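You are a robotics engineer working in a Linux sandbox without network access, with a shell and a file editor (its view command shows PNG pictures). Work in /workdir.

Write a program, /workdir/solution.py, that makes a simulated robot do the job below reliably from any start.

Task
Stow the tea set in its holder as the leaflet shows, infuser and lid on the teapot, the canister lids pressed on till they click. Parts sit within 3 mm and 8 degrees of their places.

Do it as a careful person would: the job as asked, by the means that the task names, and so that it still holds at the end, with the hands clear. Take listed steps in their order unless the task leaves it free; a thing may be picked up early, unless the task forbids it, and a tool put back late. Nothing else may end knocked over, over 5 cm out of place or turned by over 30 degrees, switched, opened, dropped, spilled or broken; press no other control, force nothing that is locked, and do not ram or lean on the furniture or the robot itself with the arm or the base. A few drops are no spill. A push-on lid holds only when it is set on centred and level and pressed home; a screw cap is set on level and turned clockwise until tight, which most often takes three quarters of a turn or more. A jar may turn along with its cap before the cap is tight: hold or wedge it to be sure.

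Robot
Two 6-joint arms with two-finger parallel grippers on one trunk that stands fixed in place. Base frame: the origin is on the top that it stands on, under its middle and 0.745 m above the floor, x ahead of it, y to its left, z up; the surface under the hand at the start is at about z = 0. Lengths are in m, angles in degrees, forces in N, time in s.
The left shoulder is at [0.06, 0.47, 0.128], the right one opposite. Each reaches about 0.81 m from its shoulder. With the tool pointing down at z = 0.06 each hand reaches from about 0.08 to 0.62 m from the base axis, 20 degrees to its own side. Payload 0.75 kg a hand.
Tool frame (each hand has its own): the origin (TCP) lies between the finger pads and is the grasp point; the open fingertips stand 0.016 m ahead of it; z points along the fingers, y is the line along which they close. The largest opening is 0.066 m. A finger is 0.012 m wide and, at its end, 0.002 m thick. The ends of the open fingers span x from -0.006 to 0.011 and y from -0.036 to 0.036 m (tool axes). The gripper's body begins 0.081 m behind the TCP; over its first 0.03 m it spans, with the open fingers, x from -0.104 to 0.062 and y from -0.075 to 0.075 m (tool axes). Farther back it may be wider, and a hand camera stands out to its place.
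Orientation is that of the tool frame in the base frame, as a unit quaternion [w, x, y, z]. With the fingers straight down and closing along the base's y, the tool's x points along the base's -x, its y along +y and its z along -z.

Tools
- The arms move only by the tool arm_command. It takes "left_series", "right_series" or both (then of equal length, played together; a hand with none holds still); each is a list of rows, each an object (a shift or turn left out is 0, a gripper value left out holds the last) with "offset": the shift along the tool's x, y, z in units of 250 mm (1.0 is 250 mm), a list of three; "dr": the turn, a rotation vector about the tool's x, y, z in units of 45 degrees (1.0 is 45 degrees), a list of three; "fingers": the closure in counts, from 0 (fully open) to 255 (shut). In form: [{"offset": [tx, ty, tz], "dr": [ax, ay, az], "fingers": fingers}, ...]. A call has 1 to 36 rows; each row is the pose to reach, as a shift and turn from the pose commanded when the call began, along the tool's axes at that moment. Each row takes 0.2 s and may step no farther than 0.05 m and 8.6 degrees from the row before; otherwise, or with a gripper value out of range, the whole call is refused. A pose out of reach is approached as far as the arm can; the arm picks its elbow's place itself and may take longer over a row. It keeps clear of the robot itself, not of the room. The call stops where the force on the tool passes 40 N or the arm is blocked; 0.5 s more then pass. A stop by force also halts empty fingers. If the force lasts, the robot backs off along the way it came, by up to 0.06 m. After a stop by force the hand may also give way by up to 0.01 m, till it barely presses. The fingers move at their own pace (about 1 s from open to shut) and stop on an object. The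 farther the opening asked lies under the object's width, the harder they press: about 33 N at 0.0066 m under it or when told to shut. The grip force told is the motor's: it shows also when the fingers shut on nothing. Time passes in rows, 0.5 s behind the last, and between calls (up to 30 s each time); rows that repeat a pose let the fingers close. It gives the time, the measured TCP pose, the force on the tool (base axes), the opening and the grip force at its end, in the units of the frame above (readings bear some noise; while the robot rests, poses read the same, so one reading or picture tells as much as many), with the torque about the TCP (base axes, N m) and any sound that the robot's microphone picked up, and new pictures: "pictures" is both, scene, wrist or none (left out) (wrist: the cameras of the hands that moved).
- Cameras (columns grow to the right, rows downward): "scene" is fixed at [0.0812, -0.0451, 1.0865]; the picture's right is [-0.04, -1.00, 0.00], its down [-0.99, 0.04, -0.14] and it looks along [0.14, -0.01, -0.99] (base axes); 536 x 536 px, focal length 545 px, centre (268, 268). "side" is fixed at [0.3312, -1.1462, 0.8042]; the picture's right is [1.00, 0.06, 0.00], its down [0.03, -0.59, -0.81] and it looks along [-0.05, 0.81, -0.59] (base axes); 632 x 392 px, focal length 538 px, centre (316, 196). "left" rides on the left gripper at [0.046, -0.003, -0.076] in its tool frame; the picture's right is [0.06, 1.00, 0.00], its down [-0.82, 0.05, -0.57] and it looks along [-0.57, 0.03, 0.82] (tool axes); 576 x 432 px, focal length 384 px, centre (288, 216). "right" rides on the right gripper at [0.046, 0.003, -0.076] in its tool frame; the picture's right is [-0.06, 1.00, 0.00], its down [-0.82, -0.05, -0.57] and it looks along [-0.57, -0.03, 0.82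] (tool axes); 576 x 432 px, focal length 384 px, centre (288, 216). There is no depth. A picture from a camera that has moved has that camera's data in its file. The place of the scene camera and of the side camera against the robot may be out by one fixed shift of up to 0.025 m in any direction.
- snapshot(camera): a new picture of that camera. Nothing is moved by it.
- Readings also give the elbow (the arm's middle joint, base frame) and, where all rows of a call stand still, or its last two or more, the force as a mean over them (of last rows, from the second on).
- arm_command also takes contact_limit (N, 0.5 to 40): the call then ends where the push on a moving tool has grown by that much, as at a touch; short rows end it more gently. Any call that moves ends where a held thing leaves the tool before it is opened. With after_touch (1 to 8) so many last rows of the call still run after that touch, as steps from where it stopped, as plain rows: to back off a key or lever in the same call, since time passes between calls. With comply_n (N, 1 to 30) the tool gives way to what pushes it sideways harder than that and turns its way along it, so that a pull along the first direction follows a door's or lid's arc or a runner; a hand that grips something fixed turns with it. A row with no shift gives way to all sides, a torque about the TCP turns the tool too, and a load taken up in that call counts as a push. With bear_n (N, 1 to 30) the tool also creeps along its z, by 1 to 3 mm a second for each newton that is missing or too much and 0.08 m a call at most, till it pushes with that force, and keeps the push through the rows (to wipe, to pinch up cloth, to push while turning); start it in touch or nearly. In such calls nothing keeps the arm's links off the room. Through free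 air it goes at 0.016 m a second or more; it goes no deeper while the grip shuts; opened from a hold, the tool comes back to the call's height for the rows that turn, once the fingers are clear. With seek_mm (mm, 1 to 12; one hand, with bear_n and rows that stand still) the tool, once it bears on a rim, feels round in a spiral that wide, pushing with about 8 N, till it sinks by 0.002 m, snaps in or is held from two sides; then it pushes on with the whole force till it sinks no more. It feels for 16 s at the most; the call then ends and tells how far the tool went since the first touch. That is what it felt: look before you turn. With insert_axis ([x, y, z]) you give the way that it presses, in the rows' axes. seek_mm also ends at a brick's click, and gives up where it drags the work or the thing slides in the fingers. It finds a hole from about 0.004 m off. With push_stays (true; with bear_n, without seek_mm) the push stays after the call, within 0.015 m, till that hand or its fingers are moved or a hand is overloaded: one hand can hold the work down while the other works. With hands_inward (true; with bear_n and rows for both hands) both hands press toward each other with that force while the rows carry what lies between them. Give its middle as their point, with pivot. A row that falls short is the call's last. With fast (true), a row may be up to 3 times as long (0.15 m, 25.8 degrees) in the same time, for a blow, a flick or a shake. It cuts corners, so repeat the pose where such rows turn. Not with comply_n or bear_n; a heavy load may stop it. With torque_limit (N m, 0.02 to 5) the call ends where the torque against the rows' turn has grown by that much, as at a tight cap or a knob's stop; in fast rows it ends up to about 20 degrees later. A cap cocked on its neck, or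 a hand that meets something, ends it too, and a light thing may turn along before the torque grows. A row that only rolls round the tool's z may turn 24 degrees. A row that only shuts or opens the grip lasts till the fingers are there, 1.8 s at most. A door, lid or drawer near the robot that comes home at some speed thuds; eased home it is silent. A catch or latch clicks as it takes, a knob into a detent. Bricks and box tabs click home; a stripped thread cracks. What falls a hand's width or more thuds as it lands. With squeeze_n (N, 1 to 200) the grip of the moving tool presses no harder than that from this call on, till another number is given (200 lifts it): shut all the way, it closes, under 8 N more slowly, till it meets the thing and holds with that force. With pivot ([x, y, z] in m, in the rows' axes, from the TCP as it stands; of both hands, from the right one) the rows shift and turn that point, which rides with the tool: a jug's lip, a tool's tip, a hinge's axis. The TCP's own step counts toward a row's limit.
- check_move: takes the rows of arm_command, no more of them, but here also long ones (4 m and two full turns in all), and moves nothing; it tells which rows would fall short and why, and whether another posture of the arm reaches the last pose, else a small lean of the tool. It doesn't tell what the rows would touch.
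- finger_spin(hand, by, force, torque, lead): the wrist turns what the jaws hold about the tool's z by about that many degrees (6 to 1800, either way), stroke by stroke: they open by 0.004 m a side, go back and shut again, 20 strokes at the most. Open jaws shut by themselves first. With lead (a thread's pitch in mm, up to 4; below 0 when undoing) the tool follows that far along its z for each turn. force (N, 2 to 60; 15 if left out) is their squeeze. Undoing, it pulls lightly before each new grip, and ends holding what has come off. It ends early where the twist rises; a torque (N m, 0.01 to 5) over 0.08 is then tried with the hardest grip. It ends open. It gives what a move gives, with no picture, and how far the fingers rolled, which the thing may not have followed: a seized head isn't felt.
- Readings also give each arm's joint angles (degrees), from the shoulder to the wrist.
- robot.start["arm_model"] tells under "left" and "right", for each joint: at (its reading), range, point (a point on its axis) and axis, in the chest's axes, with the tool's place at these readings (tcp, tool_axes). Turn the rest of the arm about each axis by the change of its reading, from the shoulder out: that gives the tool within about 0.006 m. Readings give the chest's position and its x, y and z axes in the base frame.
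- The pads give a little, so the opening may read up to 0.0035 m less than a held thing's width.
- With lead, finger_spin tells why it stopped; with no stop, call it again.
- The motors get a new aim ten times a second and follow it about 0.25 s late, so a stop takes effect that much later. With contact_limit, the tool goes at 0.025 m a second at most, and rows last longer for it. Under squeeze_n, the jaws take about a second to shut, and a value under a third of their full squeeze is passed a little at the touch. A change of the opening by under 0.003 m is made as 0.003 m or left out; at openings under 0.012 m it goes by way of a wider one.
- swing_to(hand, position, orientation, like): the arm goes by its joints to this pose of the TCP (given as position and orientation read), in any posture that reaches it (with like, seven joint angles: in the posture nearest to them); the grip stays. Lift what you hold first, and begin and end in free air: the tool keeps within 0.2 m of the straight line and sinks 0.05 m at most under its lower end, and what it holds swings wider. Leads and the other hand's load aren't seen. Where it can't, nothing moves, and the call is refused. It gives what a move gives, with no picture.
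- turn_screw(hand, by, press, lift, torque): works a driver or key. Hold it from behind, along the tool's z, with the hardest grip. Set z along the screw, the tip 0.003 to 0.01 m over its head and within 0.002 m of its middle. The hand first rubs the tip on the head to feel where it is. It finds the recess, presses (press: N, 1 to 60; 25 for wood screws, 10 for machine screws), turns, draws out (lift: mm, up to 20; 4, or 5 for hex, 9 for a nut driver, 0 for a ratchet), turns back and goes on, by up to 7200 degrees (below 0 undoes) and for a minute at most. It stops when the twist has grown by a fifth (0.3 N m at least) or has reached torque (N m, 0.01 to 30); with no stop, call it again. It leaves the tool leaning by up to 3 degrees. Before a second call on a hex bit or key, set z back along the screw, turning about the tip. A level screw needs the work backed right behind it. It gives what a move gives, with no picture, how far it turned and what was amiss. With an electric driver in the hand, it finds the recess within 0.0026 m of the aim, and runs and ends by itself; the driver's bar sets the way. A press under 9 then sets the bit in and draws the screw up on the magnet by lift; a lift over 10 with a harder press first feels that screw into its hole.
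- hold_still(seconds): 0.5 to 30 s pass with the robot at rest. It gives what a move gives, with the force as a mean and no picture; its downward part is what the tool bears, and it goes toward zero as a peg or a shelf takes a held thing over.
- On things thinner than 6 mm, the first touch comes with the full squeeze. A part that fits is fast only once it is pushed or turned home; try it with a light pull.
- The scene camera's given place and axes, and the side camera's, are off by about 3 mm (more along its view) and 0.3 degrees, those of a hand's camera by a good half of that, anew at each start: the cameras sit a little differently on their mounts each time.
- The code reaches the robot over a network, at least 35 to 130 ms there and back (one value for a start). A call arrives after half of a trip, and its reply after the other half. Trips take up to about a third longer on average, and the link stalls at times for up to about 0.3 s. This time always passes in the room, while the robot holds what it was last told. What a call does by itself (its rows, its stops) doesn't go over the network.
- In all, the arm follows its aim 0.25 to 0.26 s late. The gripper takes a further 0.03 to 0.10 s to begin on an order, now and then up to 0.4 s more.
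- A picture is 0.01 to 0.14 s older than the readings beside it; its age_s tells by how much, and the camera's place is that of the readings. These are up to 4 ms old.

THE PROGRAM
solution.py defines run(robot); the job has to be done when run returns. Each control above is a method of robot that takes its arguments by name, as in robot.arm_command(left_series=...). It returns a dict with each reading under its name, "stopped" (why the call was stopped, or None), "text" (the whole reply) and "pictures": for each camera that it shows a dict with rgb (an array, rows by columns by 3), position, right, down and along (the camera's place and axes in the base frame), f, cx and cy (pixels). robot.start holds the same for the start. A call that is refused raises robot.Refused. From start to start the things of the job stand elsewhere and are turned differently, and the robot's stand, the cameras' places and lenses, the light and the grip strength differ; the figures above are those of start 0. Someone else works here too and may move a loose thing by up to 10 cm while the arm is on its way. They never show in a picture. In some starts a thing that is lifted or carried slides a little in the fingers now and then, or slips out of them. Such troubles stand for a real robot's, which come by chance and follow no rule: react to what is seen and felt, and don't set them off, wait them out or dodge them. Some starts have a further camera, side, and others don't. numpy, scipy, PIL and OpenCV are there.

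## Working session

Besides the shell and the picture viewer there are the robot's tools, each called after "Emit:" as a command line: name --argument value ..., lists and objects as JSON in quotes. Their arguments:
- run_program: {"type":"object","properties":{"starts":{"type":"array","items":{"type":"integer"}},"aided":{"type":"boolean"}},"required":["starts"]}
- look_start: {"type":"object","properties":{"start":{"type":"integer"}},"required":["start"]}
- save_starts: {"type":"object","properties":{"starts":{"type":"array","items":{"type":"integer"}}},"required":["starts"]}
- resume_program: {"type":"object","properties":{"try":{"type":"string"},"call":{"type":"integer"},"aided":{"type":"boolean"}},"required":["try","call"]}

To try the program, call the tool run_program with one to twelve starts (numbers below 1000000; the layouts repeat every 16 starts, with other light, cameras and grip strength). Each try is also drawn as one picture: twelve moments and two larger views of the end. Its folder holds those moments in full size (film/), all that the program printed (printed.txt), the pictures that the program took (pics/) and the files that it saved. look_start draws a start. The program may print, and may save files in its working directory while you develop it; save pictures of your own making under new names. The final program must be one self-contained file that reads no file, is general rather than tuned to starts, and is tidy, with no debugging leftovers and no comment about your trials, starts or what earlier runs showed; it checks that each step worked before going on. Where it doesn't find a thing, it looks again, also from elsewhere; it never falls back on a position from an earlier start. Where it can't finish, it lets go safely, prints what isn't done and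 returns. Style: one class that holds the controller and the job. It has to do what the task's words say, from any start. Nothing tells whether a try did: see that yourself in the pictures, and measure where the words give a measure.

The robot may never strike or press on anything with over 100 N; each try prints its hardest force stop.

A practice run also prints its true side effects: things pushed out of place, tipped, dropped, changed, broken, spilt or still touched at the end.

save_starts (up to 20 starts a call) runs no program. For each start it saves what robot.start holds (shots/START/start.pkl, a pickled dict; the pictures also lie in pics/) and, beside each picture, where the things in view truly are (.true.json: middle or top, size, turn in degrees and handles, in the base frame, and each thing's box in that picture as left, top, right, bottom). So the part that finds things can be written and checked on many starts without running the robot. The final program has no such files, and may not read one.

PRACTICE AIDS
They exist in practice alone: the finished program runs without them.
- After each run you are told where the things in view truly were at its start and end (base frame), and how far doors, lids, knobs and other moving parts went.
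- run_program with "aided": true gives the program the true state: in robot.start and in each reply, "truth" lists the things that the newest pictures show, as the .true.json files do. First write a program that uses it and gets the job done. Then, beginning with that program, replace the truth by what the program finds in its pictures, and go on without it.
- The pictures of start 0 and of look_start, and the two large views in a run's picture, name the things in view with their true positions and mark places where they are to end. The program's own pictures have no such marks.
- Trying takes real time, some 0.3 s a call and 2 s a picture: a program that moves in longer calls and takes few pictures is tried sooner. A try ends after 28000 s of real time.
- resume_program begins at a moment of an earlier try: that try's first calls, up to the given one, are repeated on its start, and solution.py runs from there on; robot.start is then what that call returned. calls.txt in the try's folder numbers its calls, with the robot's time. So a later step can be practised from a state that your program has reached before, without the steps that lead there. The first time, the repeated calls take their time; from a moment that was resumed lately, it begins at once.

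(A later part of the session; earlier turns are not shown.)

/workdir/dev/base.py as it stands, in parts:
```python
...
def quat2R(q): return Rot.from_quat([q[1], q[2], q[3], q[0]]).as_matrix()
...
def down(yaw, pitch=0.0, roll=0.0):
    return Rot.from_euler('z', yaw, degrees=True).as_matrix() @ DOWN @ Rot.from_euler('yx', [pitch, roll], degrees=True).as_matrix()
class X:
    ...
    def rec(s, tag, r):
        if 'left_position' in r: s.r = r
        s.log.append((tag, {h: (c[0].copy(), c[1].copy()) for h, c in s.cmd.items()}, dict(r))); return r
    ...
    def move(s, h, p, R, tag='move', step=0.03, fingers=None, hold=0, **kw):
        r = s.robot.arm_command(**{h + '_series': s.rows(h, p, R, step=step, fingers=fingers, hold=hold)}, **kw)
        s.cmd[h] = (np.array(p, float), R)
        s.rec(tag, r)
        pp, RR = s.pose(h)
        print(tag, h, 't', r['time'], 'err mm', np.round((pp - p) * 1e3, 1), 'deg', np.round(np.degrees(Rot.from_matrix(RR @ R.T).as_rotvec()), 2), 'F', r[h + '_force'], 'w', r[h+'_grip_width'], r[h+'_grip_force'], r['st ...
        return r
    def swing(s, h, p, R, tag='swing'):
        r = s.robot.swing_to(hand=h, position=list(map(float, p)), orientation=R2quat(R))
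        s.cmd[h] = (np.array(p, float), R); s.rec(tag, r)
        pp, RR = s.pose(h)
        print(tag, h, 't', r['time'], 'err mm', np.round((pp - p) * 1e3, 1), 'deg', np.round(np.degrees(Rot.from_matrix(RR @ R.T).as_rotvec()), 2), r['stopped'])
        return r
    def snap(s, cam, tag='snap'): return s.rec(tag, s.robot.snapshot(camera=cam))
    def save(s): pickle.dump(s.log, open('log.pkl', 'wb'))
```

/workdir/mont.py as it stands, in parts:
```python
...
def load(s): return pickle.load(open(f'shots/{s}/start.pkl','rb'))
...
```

Emit:
run_program --starts '[0]' --aided true

```text
start 0: the program ran to its end; ended at 90 s after 55 calls; force stops 1, the hardest at 48 N; side effects: none; picture: runs/002_start0/film.png
truly, at the start (base frame, m): tea set holder middle [0.347, 0.02, 0.015], turned -90.0 degrees; tasting cup middle [0.003, 0.323, 0.018], turned 171.0 degrees; aroma cup middle [0.091, 0.307, 0.025], turned 47.0 degrees; tasting cup middle [0.203, 0.278, 0.018], turned 6.0 degrees; aroma cup middle [0.181, 0.074, 0.025], turned 17.0 degrees; tasting cup middle [0.226, -0.249, 0.018], turned -35.0 degrees; aroma cup middle [0.541, -0.303, 0.025], turned 108.0 degrees; tasting cup middle [0.223, -0.441, 0.018], turned -53.0 degrees; aroma cup middle [0.401, -0.303, 0.025], turned 118.0 degrees; clay teapot middle [0.445, 0.279, 0.023], turned -162.0 degrees; tea infuser middle [0.238, 0.357, 0.019], turned 108.0 degrees; teapot lid middle [0.16, 0.152, 0.013], turned -84.0 degrees; tea pitcher middle [0.365, -0.233, 0.03], turned 17.0 degrees; black tea canister middle [0.425, -0.406, 0.03], turned -47.0 degrees; gold tea canister middle [0.132, -0.187, 0.03], turned -1.0 degrees; pair of tea tongs middle [0.311, 0.314, 0.008],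 turned -101.0 degrees
truly, at the end (base frame, m): tea set holder middle [0.347, 0.02, 0.015], turned -90.0 degrees; tasting cup middle [0.003, 0.323, 0.018], turned 171.0 degrees; aroma cup middle [0.091, 0.307, 0.025], turned 47.0 degrees; tasting cup middle [0.203, 0.278, 0.018], turned 6.0 degrees; aroma cup middle [0.181, 0.074, 0.025], turned 17.0 degrees; tasting cup middle [0.226, -0.249, 0.018], turned -35.0 degrees; aroma cup middle [0.541, -0.303, 0.025], turned 108.0 degrees; tasting cup middle [0.223, -0.441, 0.018], turned -53.0 degrees; aroma cup middle [0.401, -0.303, 0.025], turned 118.0 degrees; clay teapot middle [0.445, 0.279, 0.023], turned -162.0 degrees; tea infuser middle [0.238, 0.357, 0.019], turned 108.0 degrees; teapot lid middle [0.16, 0.152, 0.013], turned -84.0 degrees; tea pitcher middle [0.365, -0.233, 0.03], turned 17.0 degrees; black tea canister middle [0.425, -0.406, 0.03], turned -47.0 degrees; gold tea canister middle [0.132, -0.187, 0.03], turned -1.0 degrees; pair of tea tongs middle [0.311, 0.314, 0.008], turned -101.0 degrees
  1.49  0.  ] F [-0.5, 0.2, -1.0] w 0.0659 0.0 None
move left t 56.6 err mm [  0.6 163.5  -4.7] deg [-0.11  0.23  0.23] F [0.9, -0.4, 1.0] w 0.0659 0.0 None
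move left t 57.5 err mm [ 11.2 163.7  24.9] deg [0.   0.34 0.34] F [1.1, 0.6, 1.3] w 0.0659 0.0 None
move left t 58.5 err mm [  7.1 162.4  18.8] deg [0.11 0.8  0.11] F [-0.8, -1.1, -1.5] w 0.0659 0.1 None
move left t 60.5 err mm [ 10.  167.9  20. ] deg [1.03 0.46 0.11] F [-0.1, 1.1, -0.9] w 0.0659 0.1 None
move left t 61.6 err mm [ 12.4 164.5  25.3] deg [0.23 0.   0.23] F [0.9, 0.4, 0.6] w 0.0659 0.0 None
move left t 62.6 err mm [  8.2 166.4  16.2] deg [1.49 0.57 0.11] F [0.7, -0.2, -1.1] w 0.0659 0.1 None
move left t 66.5 err mm [ 1.  67.7 -0.1] deg [-3.55  0.92 -0.23] F [-1.0, -3.5, -0.1] w 0.0659 0.1 stopped in row 16 (left hand): the force on the tool passed its limit at 48 N (the readings are from after the stop); the commanded pose is now the measured one
move right t 69.7 err mm [ -3.1  -7.1 -10. ] deg [-1.15  1.03  0.11] F [-1.4, -1.8, -0.9] w 0.0659 0.1 None
move right t 70.8 err mm [ 1.8 -3.8 -3.1] deg [-0.57  0.34  0.11] F [0.3, -0.1, 1.2] w 0.0659 0.1 None
move right t 71.9 err mm [ -3.9  -3.3 -14. ] deg [-1.49  1.6  -0.11] F [0.6, -0.2, -1.7] w 0.0659 0.0 None
move right t 73.9 err mm [ -3.5  -0.7 -10.3] deg [-0.34  1.38 -0.23] F [-0.9, 0.0, 0.0] w 0.0659 0.0 None
move right t 75.0 err mm [ 0.6 -2.7 -3.7] deg [-0.34  0.57  0.  ] F [0.1, -0.4, -0.3] w 0.0659 0.0 None
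move right t 76.0 err mm [ -5.4   0.1 -11.8] deg [-0.46  1.72  0.  ] F [-0.7, 0.0, -1.1] w 0.0659 0.1 None
move right t 79.3 err mm [ 2.3 -5.  -8.8] deg [-1.26  0.23  0.11] F [-0.1, -1.1, 1.0] w 0.0659 0.1 None
move right t 80.3 err mm [ 4.1 -1.9 -2.8] deg [-0.57  0.    0.  ] F [0.2, 0.5, 0.2] w 0.0659 0.0 None
move right t 81.4 err mm [ -2.2  -4.  -12.7] deg [-1.95  0.34 -0.11] F [-0.8, 0.0, -1.7] w 0.0659 0.1 None
move right t 83.0 err mm [ 3.4 -5.2 -7.9] deg [-1.38  0.23  0.  ] F [-0.3, -2.3, 0.1] w 0.0659 0.0 None
move right t 84.1 err mm [ 3.7  0.  -3.1] deg [-0.69  0.    0.  ] F [0.1, 0.8, 0.6] w 0.0659 0.1 None
move right t 85.1 err mm [ -1.   -3.3 -17.9] deg [-2.52  0.23 -0.11] F [-0.1, -0.2, -1.3] w 0.0659 0.0 None
move right t 87.4 err mm [ 1.3  0.8 -1.6] deg [-0.69  0.    0.  ] F [0.6, 0.9, 1.2] w 0.0659 0.0 None
move right t 88.4 err mm [ 1.  -1.2  1. ] deg [-0.46  0.    0.  ] F [0.3, 0.4, 0.7] w 0.0659 0.0 None
move right t 89.5 err mm [ 0.2 -4.6 -7.2] deg [-1.38 -0.23 -0.11] F [-0.2, -1.1, -0.6] w 0.0659 0.1 None
```

```bash
cd /workdir; ls runs/002_start0 runs/002_start0/pics | head -30; cut -c1-260 runs/002_start0/printed.txt | grep -v "^{'name" | head -90; head -5 runs/002_start0/calls.txt
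```

```text
runs/002_start0:
calls.txt
film
film.png
log.pkl
pics
printed.txt
solution.py

runs/002_start0/pics:
000_left.json
000_left.png
000_right.json
000_right.png
000_scene.json
000_scene.png
000_side.json
000_side.png
003_scene.json
003_scene.png
004_side.json
004_side.png
005_left.json
005_left.png
007_left.json
007_left.png
009_left.json
009_left.png
010_left.json
010_left.png
/workdir/runs/002_start0 ['.link', 'solution.py', 'printed.txt', 'pics'] True 3.13.15 (main, Aug  5 2026, 12:25:43) [GCC 15.3.0]
swing right t 2.1 err mm [ 0.8  0.5 -1.5] deg [ 0.23  0.57 -0.11] None
time: 2.1
left_position: [0.3512, 0.0297, 0.2218]
left_orientation: [-0.003, 0.003, 1.0, 0.004]
left_force: [-1.2, 1.3, 0.5]
left_wrist_torque: [-0.01, -0.03, -0.01]
left_grip_width: 0.0659
left_grip_force: 0.1
left_joint angles: [56.5, 48.6, 0.0, 13.7, 0.0, 118.4, 56.2]
left_elbow: [0.2059, 0.249, 0.2821]
right_position: [0.2008, -0.5495, 0.2485]
right_orientation: [-0.005, 0.001, 1.0, 0.002]
right_force: [1.7, 0.4, 1.3]
right_wrist_torque: [0.02, -0.01, -0.03]
right_grip_width: 0.0659
right_grip_force: 0.0
right_joint angles: [-29.3, -37.0, 0.0, 118.4, -0.2, 99.2, -29.3]
right_elbow: [-0.056, -0.4051, 0.4039]
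chest position: [0.0001, -0.0, 0.1279]
chest axes: [[1.0, 0.0, 0.0], [0.0, 1.0, 0.0], [0.0, 0.0, 1.0]]
swing left t 5.0 err mm [ 1.1 -0.5 -1.2] deg [-0.34  0.46 -0.11] None
taken dict_keys(['stopped', 'text', 'taken', 'truth', 'pictures'])
move left t 9.5 err mm [ 2.7  2.2 -8.5] deg [1.38 0.34 0.11] F [-1.2, 2.8, -1.8] w 0.0659 0.0 None
time: 9.5
left_position: [0.2527, 0.0222, 0.2415]
left_orientation: [-0.003, -0.001, 1.0, 0.012]
left_force: [-1.2, 2.8, -1.8]
left_wrist_torque: [0.04, -0.04, 0.0]
left_grip_width: 0.0659
left_grip_force: 0.0
left_joint angles: [66.8, 30.9, 0.0, 42.3, -0.2, 108.2, 66.8]
left_elbow: [0.141, 0.281, 0.355]
right_position: [0.2004, -0.5494, 0.2474]
right_orientation: [-0.006, 0.001, 1.0, 0.002]
right_force: [2.0, 0.4, 1.1]
right_wrist_torque: [0.01, -0.01, -0.01]
right_grip_width: 0.0659
right_grip_force: 0.1
right_joint angles: [-29.3, -37.0, 0.0, 118.6, -0.2, 99.1, -29.3]
right_elbow: [-0.056, -0.4049, 0.4032]
left joints allow a turn about the tool's z of: [240.0, -100.0]
chest position: [0.0001, -0.0, 0.1279]
chest axes: [[1.0, 0.0, 0.0], [0.0, 1.0, 0.0], [0.0, 0.0, 1.0]]
{'stopped': None, 'text': 'left hand would fall short: row 1 (row 1: the arm is stretched; short by 0.479 m and 0.0 degrees; no clear posture reaches the last pose from here)', 'left hand would fall short': 'row 1 (row 1: the arm is stretched; short by 0.479 m
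leaf left t 11.5 err mm [ 0.6  1.1 -8.6] deg [1.21 0.74 0.42] F [-2.7, 2.6, -0.9] w 0.0659 0.1 None
leaf left t 12.7 err mm [ 1.9 65.3 -4.5] deg [0.24 0.06 0.08] F [-1.6, 0.0, -0.5] w 0.0659 0.1 None
leaf left t 13.6 err mm [  1.9 164.4 -10.9] deg [0.98 0.63 0.45] F [-1.0, 1.5, 0.7] w 0.0659 0.1 None
leaf left t 15.1 err mm [ -0.3 163.3 -16.5] deg [0.8  0.69 0.34] F [0.7, -1.0, -0.5] w 0.0659 0.1 None
leaf left t 16.7 err mm [ -2.8 162.7 -20. ] deg [1.15 1.26 0.23] F [3.9, -2.6, 0.2] w 0.0659 0.0 None
leaf left t 18.1 err mm [ -1.9 162.2 -14.1] deg [0.69 1.26 0.  ] F [2.6, -1.7, 0.2] w 0.0659 0.1 None
leaf left t 19.6 err mm [ -2.6 161.  -12.2] deg [0.34 1.15 0.  ] F [2.2, -1.5, 0.4] w 0.0659 0.0 None
move left t 21.6 err mm [ -4.8 166.1 -15.2] deg [ 1.08  1.1  -0.11] F [-0.4, 0.7, -1.1] w 0.0659 0.0 None
move left t 23.1 err mm [ -2.5 161.9  -5.6] deg [ 0.34 -0.46 -0.11] F [-1.2, -0.4, 1.5] w 0.0659 0.0 None
move left t 24.1 err mm [ -2.  162.1  -4.9] deg [ 0.34  0.   -0.23] F [-0.1, -0.5, 0.1] w 0.0659 0.1 None
move left t 26.2 err mm [ -6.  164.7  -9. ] deg [0.41 0.7  0.33] F [-1.6, 1.6, -0.4] w 0.0659 0.0 None
move left t 28.2 err mm [ -4.8 164.2  -8.8] deg [0.49 0.65 0.4 ] F [0.1, 0.6, -0.1] w 0.0659 0.0 None
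move left t 30.3 err mm [ -3.2 167.8 -11.6] deg [0.55 0.47 0.9 ] F [-1.7, 2.4, -0.5] w 0.0659 0.0 None
move left t 33.6 err mm [ -2.8 167.1 -10.8] deg [ 1.12  0.9  -0.28] F [-0.7, 1.9, -0.3] w 0.0659 0.0 None
move left t 36.8 err mm [  1.5 165.8 -15.6] deg [1.18 0.74 0.18] F [1.7, -2.4, 0.0] w 0.0659 0.0 None
move left t 39.9 err mm [ -6.7 162.5 -10.6] deg [-0.23  1.15  0.46] F [-2.5, -0.1, -0.5] w 0.0659 0.0 None
move left t 40.9 err mm [ -2.  164.   -3.9] deg [-0.11  0.46  0.46] F [0.6, 0.8, 0.3] w 0.0659 0.1 None
move left t 42.0 err mm [ -6.5 162.6 -14.1] deg [-0.11  1.38  0.34] F [-0.9, -0.3, 0.0] w 0.0659 0.2 None
move left t 44.2 err mm [ -2.4 161.   -6.3] deg [-0.34  0.34  0.23] F [1.0, -0.2, -0.2] w 0.0659 0.1 None
move left t 45.4 err mm [ -4.2 161.7  -4.5] deg [-0.34  0.46  0.11] F [1.5, 0.7, -0.2] w 0.0659 0.1 None
move left t 46.4 err mm [ -6.3 161.  -11. ] deg [-0.46  0.8   0.34] F [-1.8, 0.2, -1.5] w 0.0659 0.0 None
move left t 48.7 err mm [ -2.4 167.2  -7.9] deg [0.92 0.34 0.23] F [-0.3, 0.4, -0.3] w 0.0659 0.0 None
move left t 49.7 err mm [ -0.7 162.4  -3.9] deg [ 0.11 -0.11  0.23] F [-0.1, -0.7, 1.0] w 0.0659 0.0 None
move left t 50.8 err mm [ -3.9 165.7 -11.1] deg [1.03 0.46 0.  ] F [-0.3, 0.1, -0.6] w 0.0659 0.1 None
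move left t 53.0 err mm [ -7.5 161.5  -9.7] deg [-0.23  1.26  0.23] F [-1.8, -0.3, -0.4] w 0.0659 0.0 None
move left t 54.1 err mm [ -1.8 161.1  -4.9] deg [-0.23  0.23  0.11] F [0.0, 0.5, 0.6] w 0.0659 0.0 None
move left t 55.1 err mm [ -6.5 161.5 -13. ] deg [-0.23  1.49  0.  ] F [-0.5, 0.2, -1.0] w 0.0659 0.0 None
move left t 56.6 err mm [  0.6 163.5  -4.7] deg [-0.11  0.23  0.23] F [0.9, -0.4, 1.0] w 0.0659 0.0 None
move left t 57.5 err mm [ 11.2 163.7  24.9] deg [0.   0.34 0.34] F [1.1, 0.6, 1.3] w 0.0659 0.0 None
move left t 58.5 err mm [  7.1 162.4  18.8] deg [0.11 0.8  0.11] F [-0.8, -1.1, -1.5] w 0.0659 0.1 None
move left t 60.5 err mm [ 10.  167.9  20. ] deg [1.03 0.46 0.11] F [-0.1, 1.1, -0.9] w 0.0659 0.1 None
move left t 61.6 err mm [ 12.4 164.5  25.3] deg [0.23 0.   0.23] F [0.9, 0.4, 0.6] w 0.0659 0.0 None
move left t 62.6 err mm [  8.2 166.4  16.2] deg [1.49 0.57 0.11] F [0.7, -0.2, -1.1] w 0.0659 0.1 None
move left t 66.5 err mm [ 1.  67.7 -0.1] deg [-3.55  0.92 -0.23] F [-1.0, -3.5, -0.1] w 0.0659 0.1 stopped in row 16 (left hand): the force on the tool passed its limit at 48 N (the readings are from after the stop); the commanded pose is now the measured one
move right t 69.7 err mm [ -3.1  -7.1 -10. ] deg [-1.15  1.03  0.11] F [-1.4, -1.8, -0.9] w 0.0659 0.1 None
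move right t 70.8 err mm [ 1.8 -3.8 -3.1] deg [-0.57  0.34  0.11] F [0.3, -0.1, 1.2] w 0.0659 0.1 None
move right t 71.9 err mm [ -3.9  -3.3 -14. ] deg [-1.49  1.6  -0.11] F [0.6, -0.2, -1.7] w 0.0659 0.0 None
move right t 73.9 err mm [ -3.5  -0.7 -10.3] deg [-0.34  1.38 -0.23] F [-0.9, 0.0, 0.0] w 0.0659 0.0 None
move right t 75.0 err mm [ 0.6 -2.7 -3.7] deg [-0.34  0.57  0.  ] F [0.1, -0.4, -0.3] w 0.0659 0.0 None
move right t 76.0 err mm [ -5.4   0.1 -11.8] deg [-0.46  1.72  0.  ] F [-0.7, 0.0, -1.1] w 0.0659 0.1 None
move right t 79.3 err mm [ 2.3 -5.  -8.8] deg [-1.26  0.23  0.11] F [-0.1, -1.1, 1.0] w 0.0659 0.1 None
move right t 80.3 err mm [ 4.1 -1.9 -2.8] deg [-0.57  0.    0.  ] F [0.2, 0.5, 0.2] w 0.0659 0.0 None
move right t 81.4 err mm [ -2.2  -4.  -12.7] deg [-1.95  0.34 -0.11] F [-0.8, 0.0, -1.7] w 0.0659 0.1 None
move right t 83.0 err mm [ 3.4 -5.2 -7.9] deg [-1.38  0.23  0.  ] F [-0.3, -2.3, 0.1] w 0.0659 0.0 None
move right t 84.1 err mm [ 3.7  0.  -3.1] deg [-0.69  0.    0.  ] F [0.1, 0.8, 0.6] w 0.0659 0.1 None
1 2.1 s swing_to
2 5.0 s swing_to
3 5.1 s snapshot
4 5.3 s snapshot
5 9.5 s arm_command
```

```bash
cd /workdir; cat > dev/show.py <<'EOF'
import sys,pickle,numpy as np,cv2
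from PIL import Image
def mont(ims,cols,path,scale=1,labels=None):
    ims=[cv2.resize(np.ascontiguousarray(i),None,fx=scale,fy=scale,interpolation=cv2.INTER_CUBIC if scale>1 else cv2.INTER_AREA) for i in ims]
    H=max(i.shape[0] for i in ims);W=max(i.shape[1] for i in ims)
    rows=(len(ims)+cols-1)//cols
    out=np.zeros((rows*H,cols*W,3),np.uint8)
    for k,i in enumerate(ims):
        if labels: cv2.putText(i,str(labels[k]),(5,20),0,0.6,(255,255,0),2)
        out[k//cols*H:k//cols*H+i.shape[0],k%cols*W:k%cols*W+i.shape[1]]=i
    Image.fromarray(out).save(path)
EOF
python3 - <<'EOF'
import pickle,sys
sys.path.insert(0,'dev')
from show import *
L=pickle.load(open('runs/002_start0/log.pkl','rb'))
for i in (6,7,8):
    print(i,[l for l in L[i][2]['text'].split('\n') if not l.startswith(('right','chest'))], [k for k in L[i][2].keys()][-8:])
ims=[(i,list(l[2]['pictures'].values())[0]['rgb']) for i,l in enumerate(L) if l[2].get('pictures') and i>4]
print([i for i,_ in ims])
mont([m for _,m in ims[1:7]],3,'v/a.png',1.15,[i for i,_ in ims[1:7]])
EOF
```

```text
6 ['time: 11.5', 'left_position: [0.3806, 0.1211, 0.2114]', 'left_orientation: [-0.137, -0.005, 0.991, 0.01]', 'left_force: [-2.7, 2.6, -0.9]', 'left_wrist_torque: [0.0, -0.03, 0.03]', 'left_grip_width: 0.0659', 'left_grip_force: 0.1', 'left_joint angles: [43.3, 35.3, 0.0, 42.1, 11.0, 114.5, 47.3]', 'left_elbow: [0.222, 0.318, 0.3379]', "left joints allow a turn about the tool's z of: [220.0, -120.0]"] ['right_grip_force', 'right_joint angles', 'right_elbow', "left joints allow a turn about the tool's z of", 'chest position', 'chest axes', 'truth', 'pictures']
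7 ['time: 12.7', 'left_position: [0.3819, 0.0853, 0.2155]', 'left_orientation: [-0.131, -0.001, 0.991, 0.002]', 'left_force: [-1.6, 0.0, -0.5]', 'left_wrist_torque: [-0.02, -0.04, 0.02]', 'left_grip_width: 0.0659', 'left_grip_force: 0.1', 'left_joint angles: [45.9, 49.4, 0.0, 14.8, 13.2, 125.8, 52.8]', 'left_elbow: [0.2461, 0.2791, 0.2779]', 'left hand out of reach, approached as far as the arm can: row 2 (row 2: joint 5 at its end (1 is at the shoulder); short by 0.015 m and 0.0 degrees)', "left joints allow a turn about the tool's z of: [220.0, -120.0]"] ['right_grip_force', 'right_joint angles', 'right_elbow', "left joints allow a turn about the tool's z of", 'chest position', 'chest axes', 'truth', 'pictures']
8 ['time: 13.6', 'left_position: [0.3819, 0.0844, 0.2091]', 'left_orientation: [-0.136, -0.005, 0.991, 0.008]', 'left_force: [-1.0, 1.5, 0.7]', 'left_wrist_torque: [-0.01, -0.07, 0.01]', 'left_grip_width: 0.0659', 'left_grip_force: 0.1', 'left_joint angles: [46.0, 50.8, 0.0, 13.5, 13.3, 126.6, 53.4]', 'left_elbow: [0.2479, 0.2758, 0.271]', 'left hand out of reach, approached as far as the arm can: row 1 (row 1: joint 5 at its end (1 is at the shoulder); short by 0.023 m and 0.0 degrees)', "left joints allow a turn about the tool's z of: [220.0, -120.0]"] ['right_grip_force', 'right_joint angles', 'right_elbow', "left joints allow a turn about the tool's z of", 'chest position', 'chest axes', 'truth', 'pictures']
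[5, 6, 7, 8, 9, 10, 11, 12, 13, 14, 15, 16, 17, 18, 19, 20, 21, 22, 24, 25, 27, 28, 30, 31, 33, 34, 36, 37, 40, 41, 43, 44, 46, 47, 49, 50, 52, 53]
```

View /workdir/v/a.png

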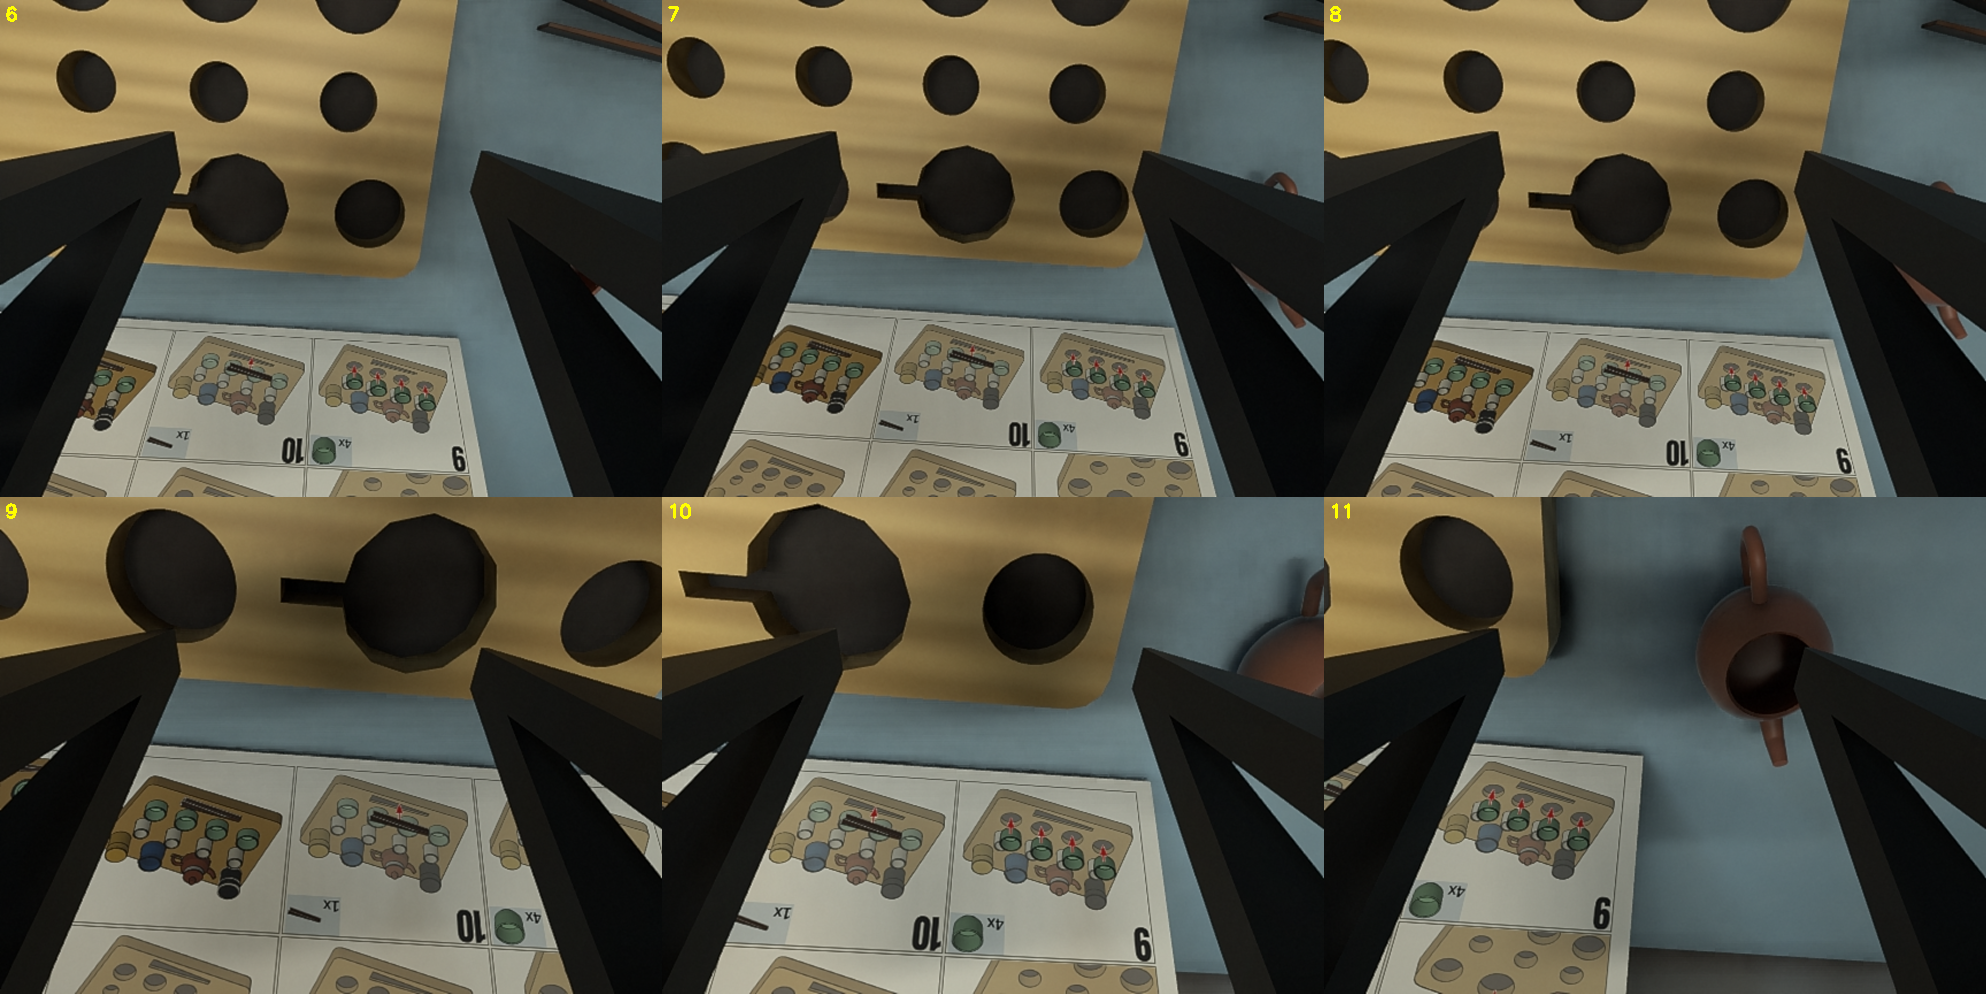

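```bash
cd /workdir; python3 - <<'EOF'
import pickle,sys
sys.path.insert(0,'dev')
from show import *
L=pickle.load(open('runs/002_start0/log.pkl','rb'))
ids=[41,44,47,50,53,46]
mont([list(L[i][2]['pictures'].values())[0]['rgb'] for i in ids],3,'v/a.png',1,ids)
EOF
```

```text
(no output)
```

View /workdir/v/a.png

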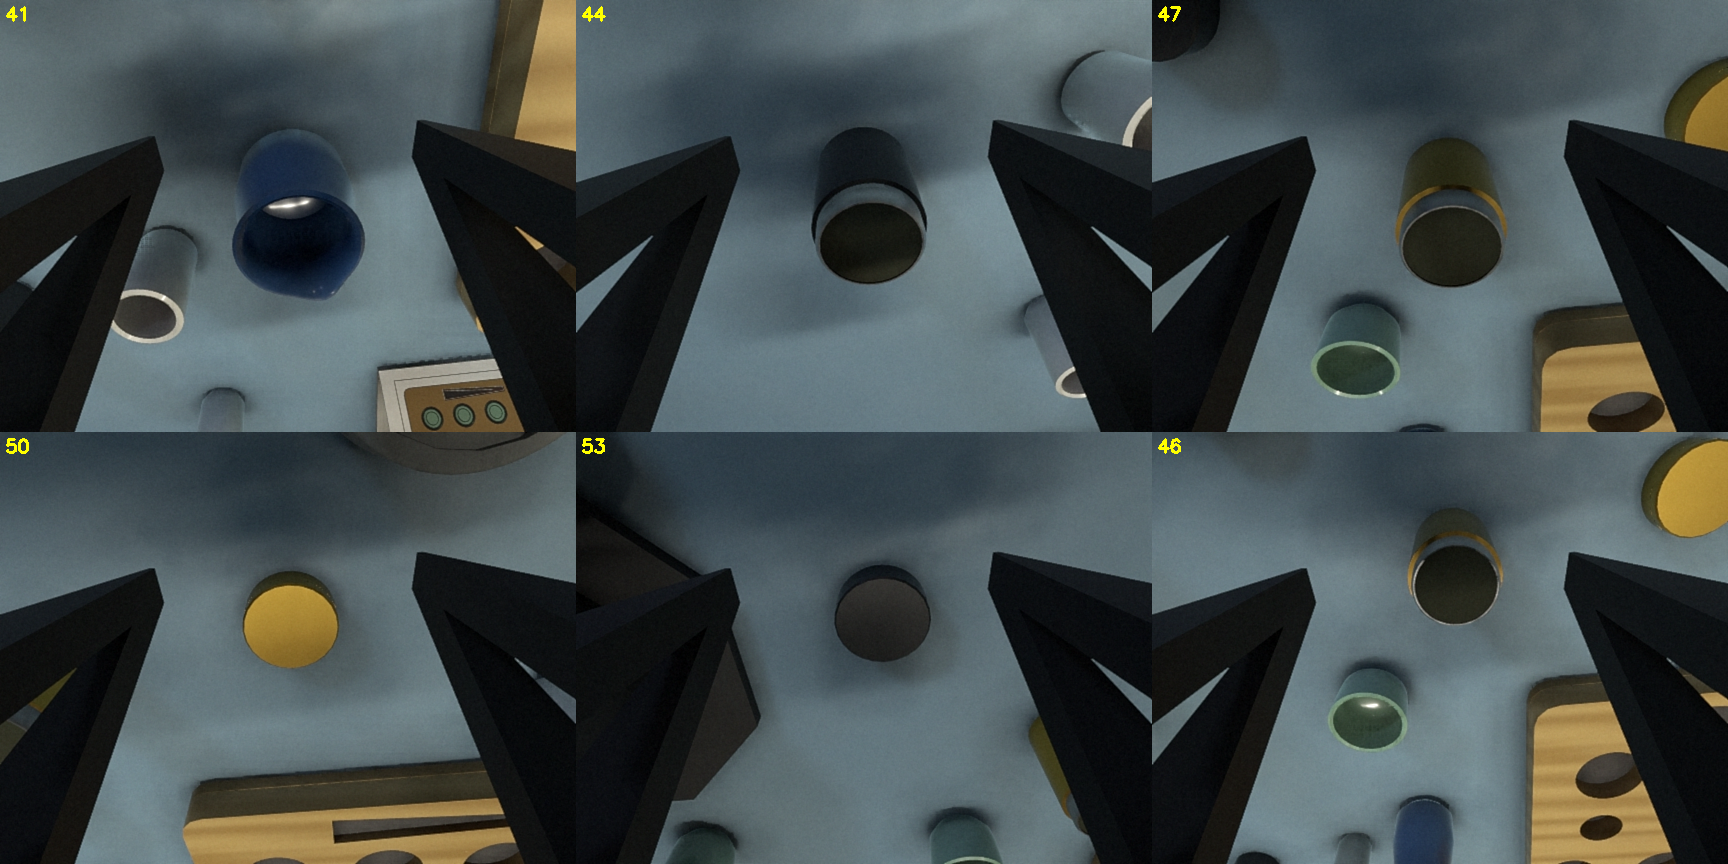

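```bash
cd /workdir; cat > dev/geo.py <<'EOF'
import numpy as np, cv2, json, pickle, glob
from scipy.spatial.transform import Rotation as Rot
def camRT(p):
    R=np.array([p['right'],p['down'],p['along']],float).T
    U,_,V=np.linalg.svd(R); return U@V, np.array(p['position'],float)
def proj(p,P,RT=None):
    R,t=RT if RT is not None else camRT(p)
    q=(np.asarray(P,float)-t)@R
    return np.stack([p['cx']+p['f']*q[...,0]/q[...,2],p['cy']+p['f']*q[...,1]/q[...,2]],-1)
def rectify(p,origin,yaw,z,ext=(0.15,0.2),res=0.0005,RT=None):
    # rows: -x , cols: -y
    xs=np.arange(ext[0],-ext[0],-res); ys=np.arange(ext[1],-ext[1],-res)
    Xg,Yg=np.meshgrid(xs,ys,indexing='ij'); c,s=np.cos(np.radians(yaw)),np.sin(np.radians(yaw))
    P=np.stack([origin[0]+c*Xg-s*Yg,origin[1]+s*Xg+c*Yg,0*Xg+z],-1)
    uv=proj(p,P,RT).astype(np.float32)-0.5
    return cv2.remap(p['rgb'],uv[...,0],uv[...,1],cv2.INTER_CUBIC)
def truth(s):
    T={}
    for f in glob.glob(f'/workdir/shots/{s}/pics/*.true.json'):
        for t in json.load(open(f))['things']: T[(t['name'],tuple(t['centre']))]=t
    return list(T.values())
def start(s): return pickle.load(open(f'/workdir/shots/{s}/start.pkl','rb'))
EOF
python3 - <<'EOF'
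import sys; sys.path.insert(0,'dev')
from geo import *; from show import *
ims=[]
for s in (4,5,8,13):
    h=[t for t in truth(s) if 'holder' in t['name']][0]
    im=rectify(start(s)['pictures']['scene'],h['centre'],h['yaw']+90,0.03,res=0.0006)
    H,W=im.shape[:2]
    cv2.rectangle(im,(int(W/2-0.165/0.0006),int(H/2-0.118/0.0006)),(int(W/2+0.165/0.0006),int(H/2+0.118/0.0006)),(255,0,0),1)
    ims.append(im)
    hsv=cv2.cvtColor(im,cv2.COLOR_RGB2HSV)
    m=((im[...,0].astype(int)-im[...,2])>35).astype(np.uint8)
    cs,hi=cv2.findContours(m,cv2.RETR_CCOMP,cv2.CHAIN_APPROX_NONE)
    big=np.argmax([cv2.contourArea(c) for c in cs]); r=cv2.minAreaRect(cs[big]); print(s,np.array(r[0])*0.0006-[0.2,0.15],np.array(r[1])*0.0006,r[2])
    for c,hh in zip(cs,hi[0]):
        if hh[3]==big and cv2.contourArea(c)>300:
            M=cv2.moments(c); print('   ',np.round([(0.15-M['m01']/M['m00']*0.0006)*1e3,(0.2-M['m10']/M['m00']*0.0006)*1e3,np.sqrt(M['m00']/np.pi)*0.6],1),end='')
    print()
mont(ims,2,'v/a.png')
EOF
```

```text
4 [ 0.0043 -0.0078] [0.2508 0.339 ] 90.0
    [-86.1 -18.2  24.3]    [-39.5 107.9  22.2]    [-38.8  32.6  22.2]    [-38.4 -42.7  22.4]    [ -37.8 -118.4   22.5]    [ 21.3 108.2  14. ]    [22.1 32.8 13.9]    [ 22.5 -42.4  14.1]    [  23.2 -117.8   14.4]    [ 87.4 127.8  19.6]    [  89.6 -136.9   19.8]    [ 88.6 -56.5  23.2]    [87.7 43.7 28.8]    [-94.6  26.2  30.6]
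5 [-0.002   0.0012] [0.2388 0.3336] 90.0
    [-97.6  -7.3  27.8]    [-50.6  40.3  24.1]    [-51.  114.9  24. ]    [ -50.4 -108.8   24.1]    [-50.6 -34.3  24.2]    [ 9.4 40.4 16. ]    [  10.2 -108.6   16.2]    [  9.2 115.1  16.1]    [ 10.  -34.   16.3]    [  75.3 -127.4   21.7]    [ 74.8 134.3  21.9]    [ 75.3 -48.1  25. ]    [74.7 48.4 31.7]    [  27.2 -150.9   18.2]    [117.   89.   10.3]
8 [-0.00071665 -0.01157072] [0.26012703 0.33895291] 89.69029235839844
    [-110.5   -5.1   38.6]    [-79.2 -12.5  25. ]    [-31.9 114.2  23.1]    [-30.7 -37.4  23.1]    [-31.4  38.3  23. ]    [ -30.1 -113.6   23. ]    [ 29.7 114.7  15.4]    [ 31.  -37.   15.3]    [30.6 38.8 15.4]    [  31.6 -113.1   15.3]    [ 96.5 135.1  21.3]    [  98.2 -132.4   20.9]    [ 96.8 -51.1  23.9]    [94.6 47.8 29.6]    [121.2  49.1   8. ]
13 [ 0.00247678 -0.0040698 ] [0.24462343 0.33741713] 89.7730941772461
    [-116.3 -105.8   10.2]    [-92.4 -16.1  23.1]    [-46.3 109.8  22. ]    [-45.3  34.7  22. ]    [ -43.5 -115.8   21.9]    [-44.4 -40.4  21.9]    [ 14.8 110.2  14.6]    [15.5 34.9 14.3]    [ 16.5 -40.1  14.4]    [  17.2 -114.9   14.3]    [ 80.4 130.2  20. ]    [  83.1 -133.6   19.5]    [ 82.  -53.2  23.2]    [81.  47.  28.9]
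```

View /workdir/v/a.png

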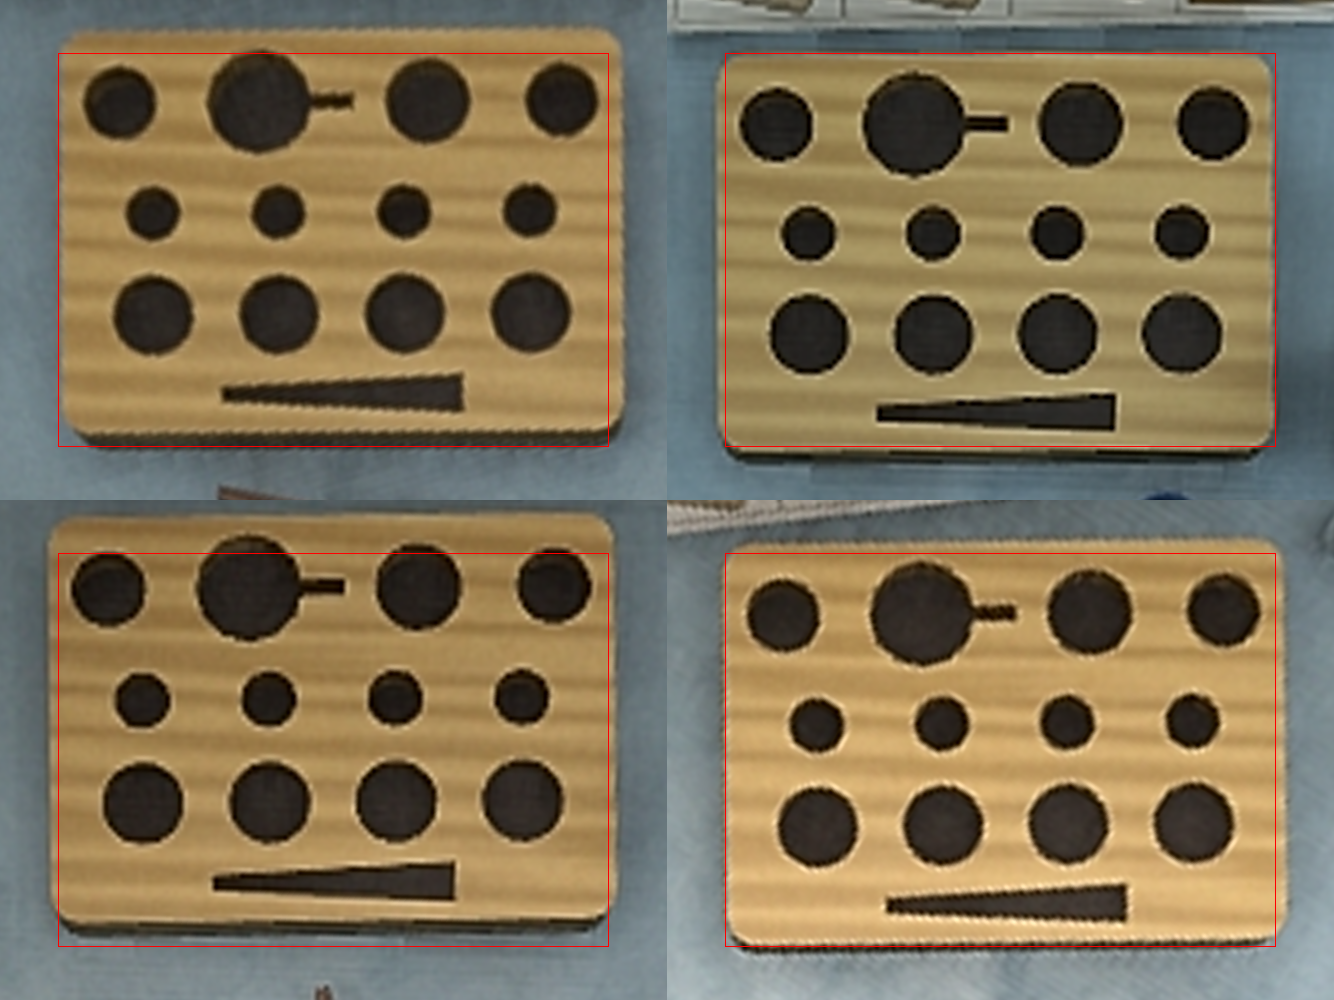

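```bash
cd /workdir; cat > dev/kin.py <<'EOF'
import numpy as np
from scipy.spatial.transform import Rotation as Rot
L1, L2, L3, BEND = float(np.hypot(0.3, 0.06)), 0.3, 0.1997, float(np.arctan2(0.06, 0.3))
SH = {'left': np.array([0.06, 0.47, 0.128]), 'right': np.array([0.06, -0.47, 0.128])}
LIM = np.radians([[-175, 175], [-104, 70], [2, 178], [-175, 175], [-105, 126], [-175, 175]])
def Ry(a): c, s = np.cos(a), np.sin(a); return np.array([[c, 0, s], [0, 1, 0], [-s, 0, c]])
def Rz(a): c, s = np.cos(a), np.sin(a); return np.array([[c, -s, 0], [s, c, 0], [0, 0, 1]])
def plain(h, q7):
    q = np.radians(np.array(q7, float)[[0, 1, 3, 4, 5, 6]])
    if h == 'left': q[[0, 3, 5]] *= -1
    return q
def fk(h, q):
    A = Rz(q[0]); F = A @ Ry(q[1] + q[2])
    w = SH[h] + L1 * (A @ Ry(q[1] + BEND))[:, 2] + L2 * F[:, 2]
    R = F @ Rz(q[3]) @ Ry(q[4]) @ Rz(q[5])
    return w + L3 * R[:, 2], R
def ik(h, p, R):
    w = np.asarray(p) - L3 * R[:, 2] - SH[h]
    d = np.linalg.norm(w); c = (d * d - L1 * L1 - L2 * L2) / (2 * L1 * L2)
    if abs(c) > 1: return None
    e = np.arccos(c); a = np.arctan2(w[1], w[0])
    s = np.arctan2(np.hypot(w[0], w[1]), w[2]) - np.arctan2(L2 * np.sin(e), L1 + L2 * np.cos(e))
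    M = (Rz(a) @ Ry(s + e)).T @ R
    return np.array([a, s - BEND, e + BEND, np.arctan2(M[1, 2], M[0, 2]), np.arccos(np.clip(M[2, 2], -1, 1)), np.arctan2(M[2, 1], -M[2, 0])])
def ok(q, m=0.05): return q is not None and np.all(q > LIM[:, 0] + m) and np.all(q < LIM[:, 1] - m) and q[2] > BEND + 0.2
EOF
python3 - <<'EOF'
import sys; sys.path.insert(0,'dev')
from kin import *; from base import quat2R; import pickle
L=pickle.load(open('runs/002_start0/log.pkl','rb'))
E=[]
for t,c,r in L:
    if 'left_position' not in r: continue
    for h in ('left','right'):
        q=plain(h,r[h+'_joint angles']); p,R=fk(h,q)
        q2=ik(h,r[h+'_position'],quat2R(r[h+'_orientation']))
        E.append(np.r_[(p-r[h+'_position'])*1e3, np.degrees(Rot.from_matrix(R@quat2R(r[h+'_orientation']).T).as_rotvec()), np.degrees(q2-q) if q2 is not None else [0]*6])
E=np.array(E); print(E.mean(0).round(2),E.std(0).round(2),abs(E).max(0).round(2),sep='\n')
print(L[39][2]['text'])
EOF
cat dev/base.py dev/kin.py - > solution.py <<'EOF'
def bearing(h,p): return np.degrees(np.arctan2(p[1]-SH[h][1],p[0]-SH[h][0]))
def run(robot):
    x = X(robot)
    T = robot.start['truth']
    hold = [t for t in T if 'holder' in t['name']][0]; hc=np.array(hold['centre'])
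    rng=np.random.default_rng(1)
    def go(h,p,R,**kw):
        p0,R0=x.cmd[h]; w=Rot.from_matrix(R0.T@R).as_rotvec()
        if not all(ok(ik(h,p0+(np.array(p)-p0)*u,R0@Rot.from_rotvec(w*u).as_matrix())) for u in np.linspace(0.1,1,10)): return None
        r=x.move(h,p,R,**kw)
        if 'out of reach' in r['text'] or r['stopped']: raise Exception(r['text'])
        return r
    try:
        park={'right':[0.3, -0.55, 0.25],'left':[0.3, 0.55, 0.25]}
        for h in park: x.swing(h,park[h],down(bearing(h,park[h])))
        x.snap('scene'); x.snap('side')
        for h in ('left','right'):
            sg=1 if h=='left' else -1
            n=0
            p=np.array([0.25,hc[1]+sg*0.15,0.16]); go(h,p,down(bearing(h,p)))
            for k in range(300):
                if n>=16: break
                p=hc+[rng.uniform(-0.16,0.07),sg*rng.uniform(-0.1,0.22),rng.uniform(0.07,0.2)]
                if p[0]>0.38 and p[2]<0.12: continue
                yaw=bearing(h,p)+rng.uniform(-60,60); pit=rng.uniform(-15,25)
                R=down(yaw,-pit)
                c=p+R@[0.046,0,-0.076]; a=R@[-0.57,0,0.82]; hit=c+a*(0.03-c[2])/a[2]
                if abs(hit[0]-hc[0])>0.10 or abs(hit[1]-hc[1])>0.15: continue
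                if go(h,p,R,tag='hold',pictures='wrist') is not None: n+=1
            p=np.array([0.3,hc[1]+sg*0.1,0.12]); R=down(bearing(h,p)); go(h,p,R)
            for ax in range(3):
                for d in [0,2,4,6,8,10,12,10,8,6,4,2,0,-2,-4,-6,-8,-4,0]:
                    q=p.copy(); q[ax]+=d*1e-3; go(h,q,R,tag='hys%d'%ax)
            r=x.rec('still',robot.hold_still(seconds=3)); print(r[h+'_position'])
            r=x.rec('still',robot.hold_still(seconds=10)); print(r[h+'_position'])
            go(h,park[h],down(bearing(h,park[h])))
    finally:
        x.save()
EOF
```

```text
[ 0.14 -0.07  0.17 -0.01  0.05 -0.01 -0.   -0.09  0.14  0.02 -0.07 -0.01]
[0.23 0.32 0.28 0.05 0.04 0.07 0.05 0.1  0.18 0.06 0.1  0.08]
[0.8  0.94 0.65 0.14 0.14 0.16 0.17 0.66 1.28 0.19 0.64 0.22]
time: 66.5
left_position: [0.201, 0.6177, 0.2499]
left_orientation: [-0.008, 0.002, 0.999, -0.031]
left_force: [-1.0, -3.5, -0.1]
left_wrist_torque: [0.21, -0.11, 0.09]
left_grip_width: 0.0659
left_grip_force: 0.1
left_joint angles: [-48.0, -27.1, 0.0, 111.9, 1.6, 98.4, -48.1]
left_elbow: [0.0039, 0.4082, 0.4221]
right_position: [0.1993, -0.5496, 0.247]
right_orientation: [-0.006, 0.001, 1.0, 0.002]
right_force: [0.4, -0.4, 0.2]
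right_wrist_torque: [0.0, 0.01, 0.02]
right_grip_width: 0.0659
right_grip_force: 0.1
right_joint angles: [-29.6, -37.2, 0.0, 118.8, -0.2, 99.1, -29.5]
right_elbow: [-0.0562, -0.404, 0.4029]
left joints allow a turn about the tool's z of: [120.0, -220.0]
chest position: [0.0001, -0.0, 0.1279]
chest axes: [[1.0, 0.0, 0.0], [0.0, 1.0, 0.0], [0.0, 0.0, 1.0]]
stops so far: 1, the hardest at 48 N
stopped in row 16 (left hand): the force on the tool passed its limit at 48 N (the readings are from after the stop); the commanded pose is now the measured one
```

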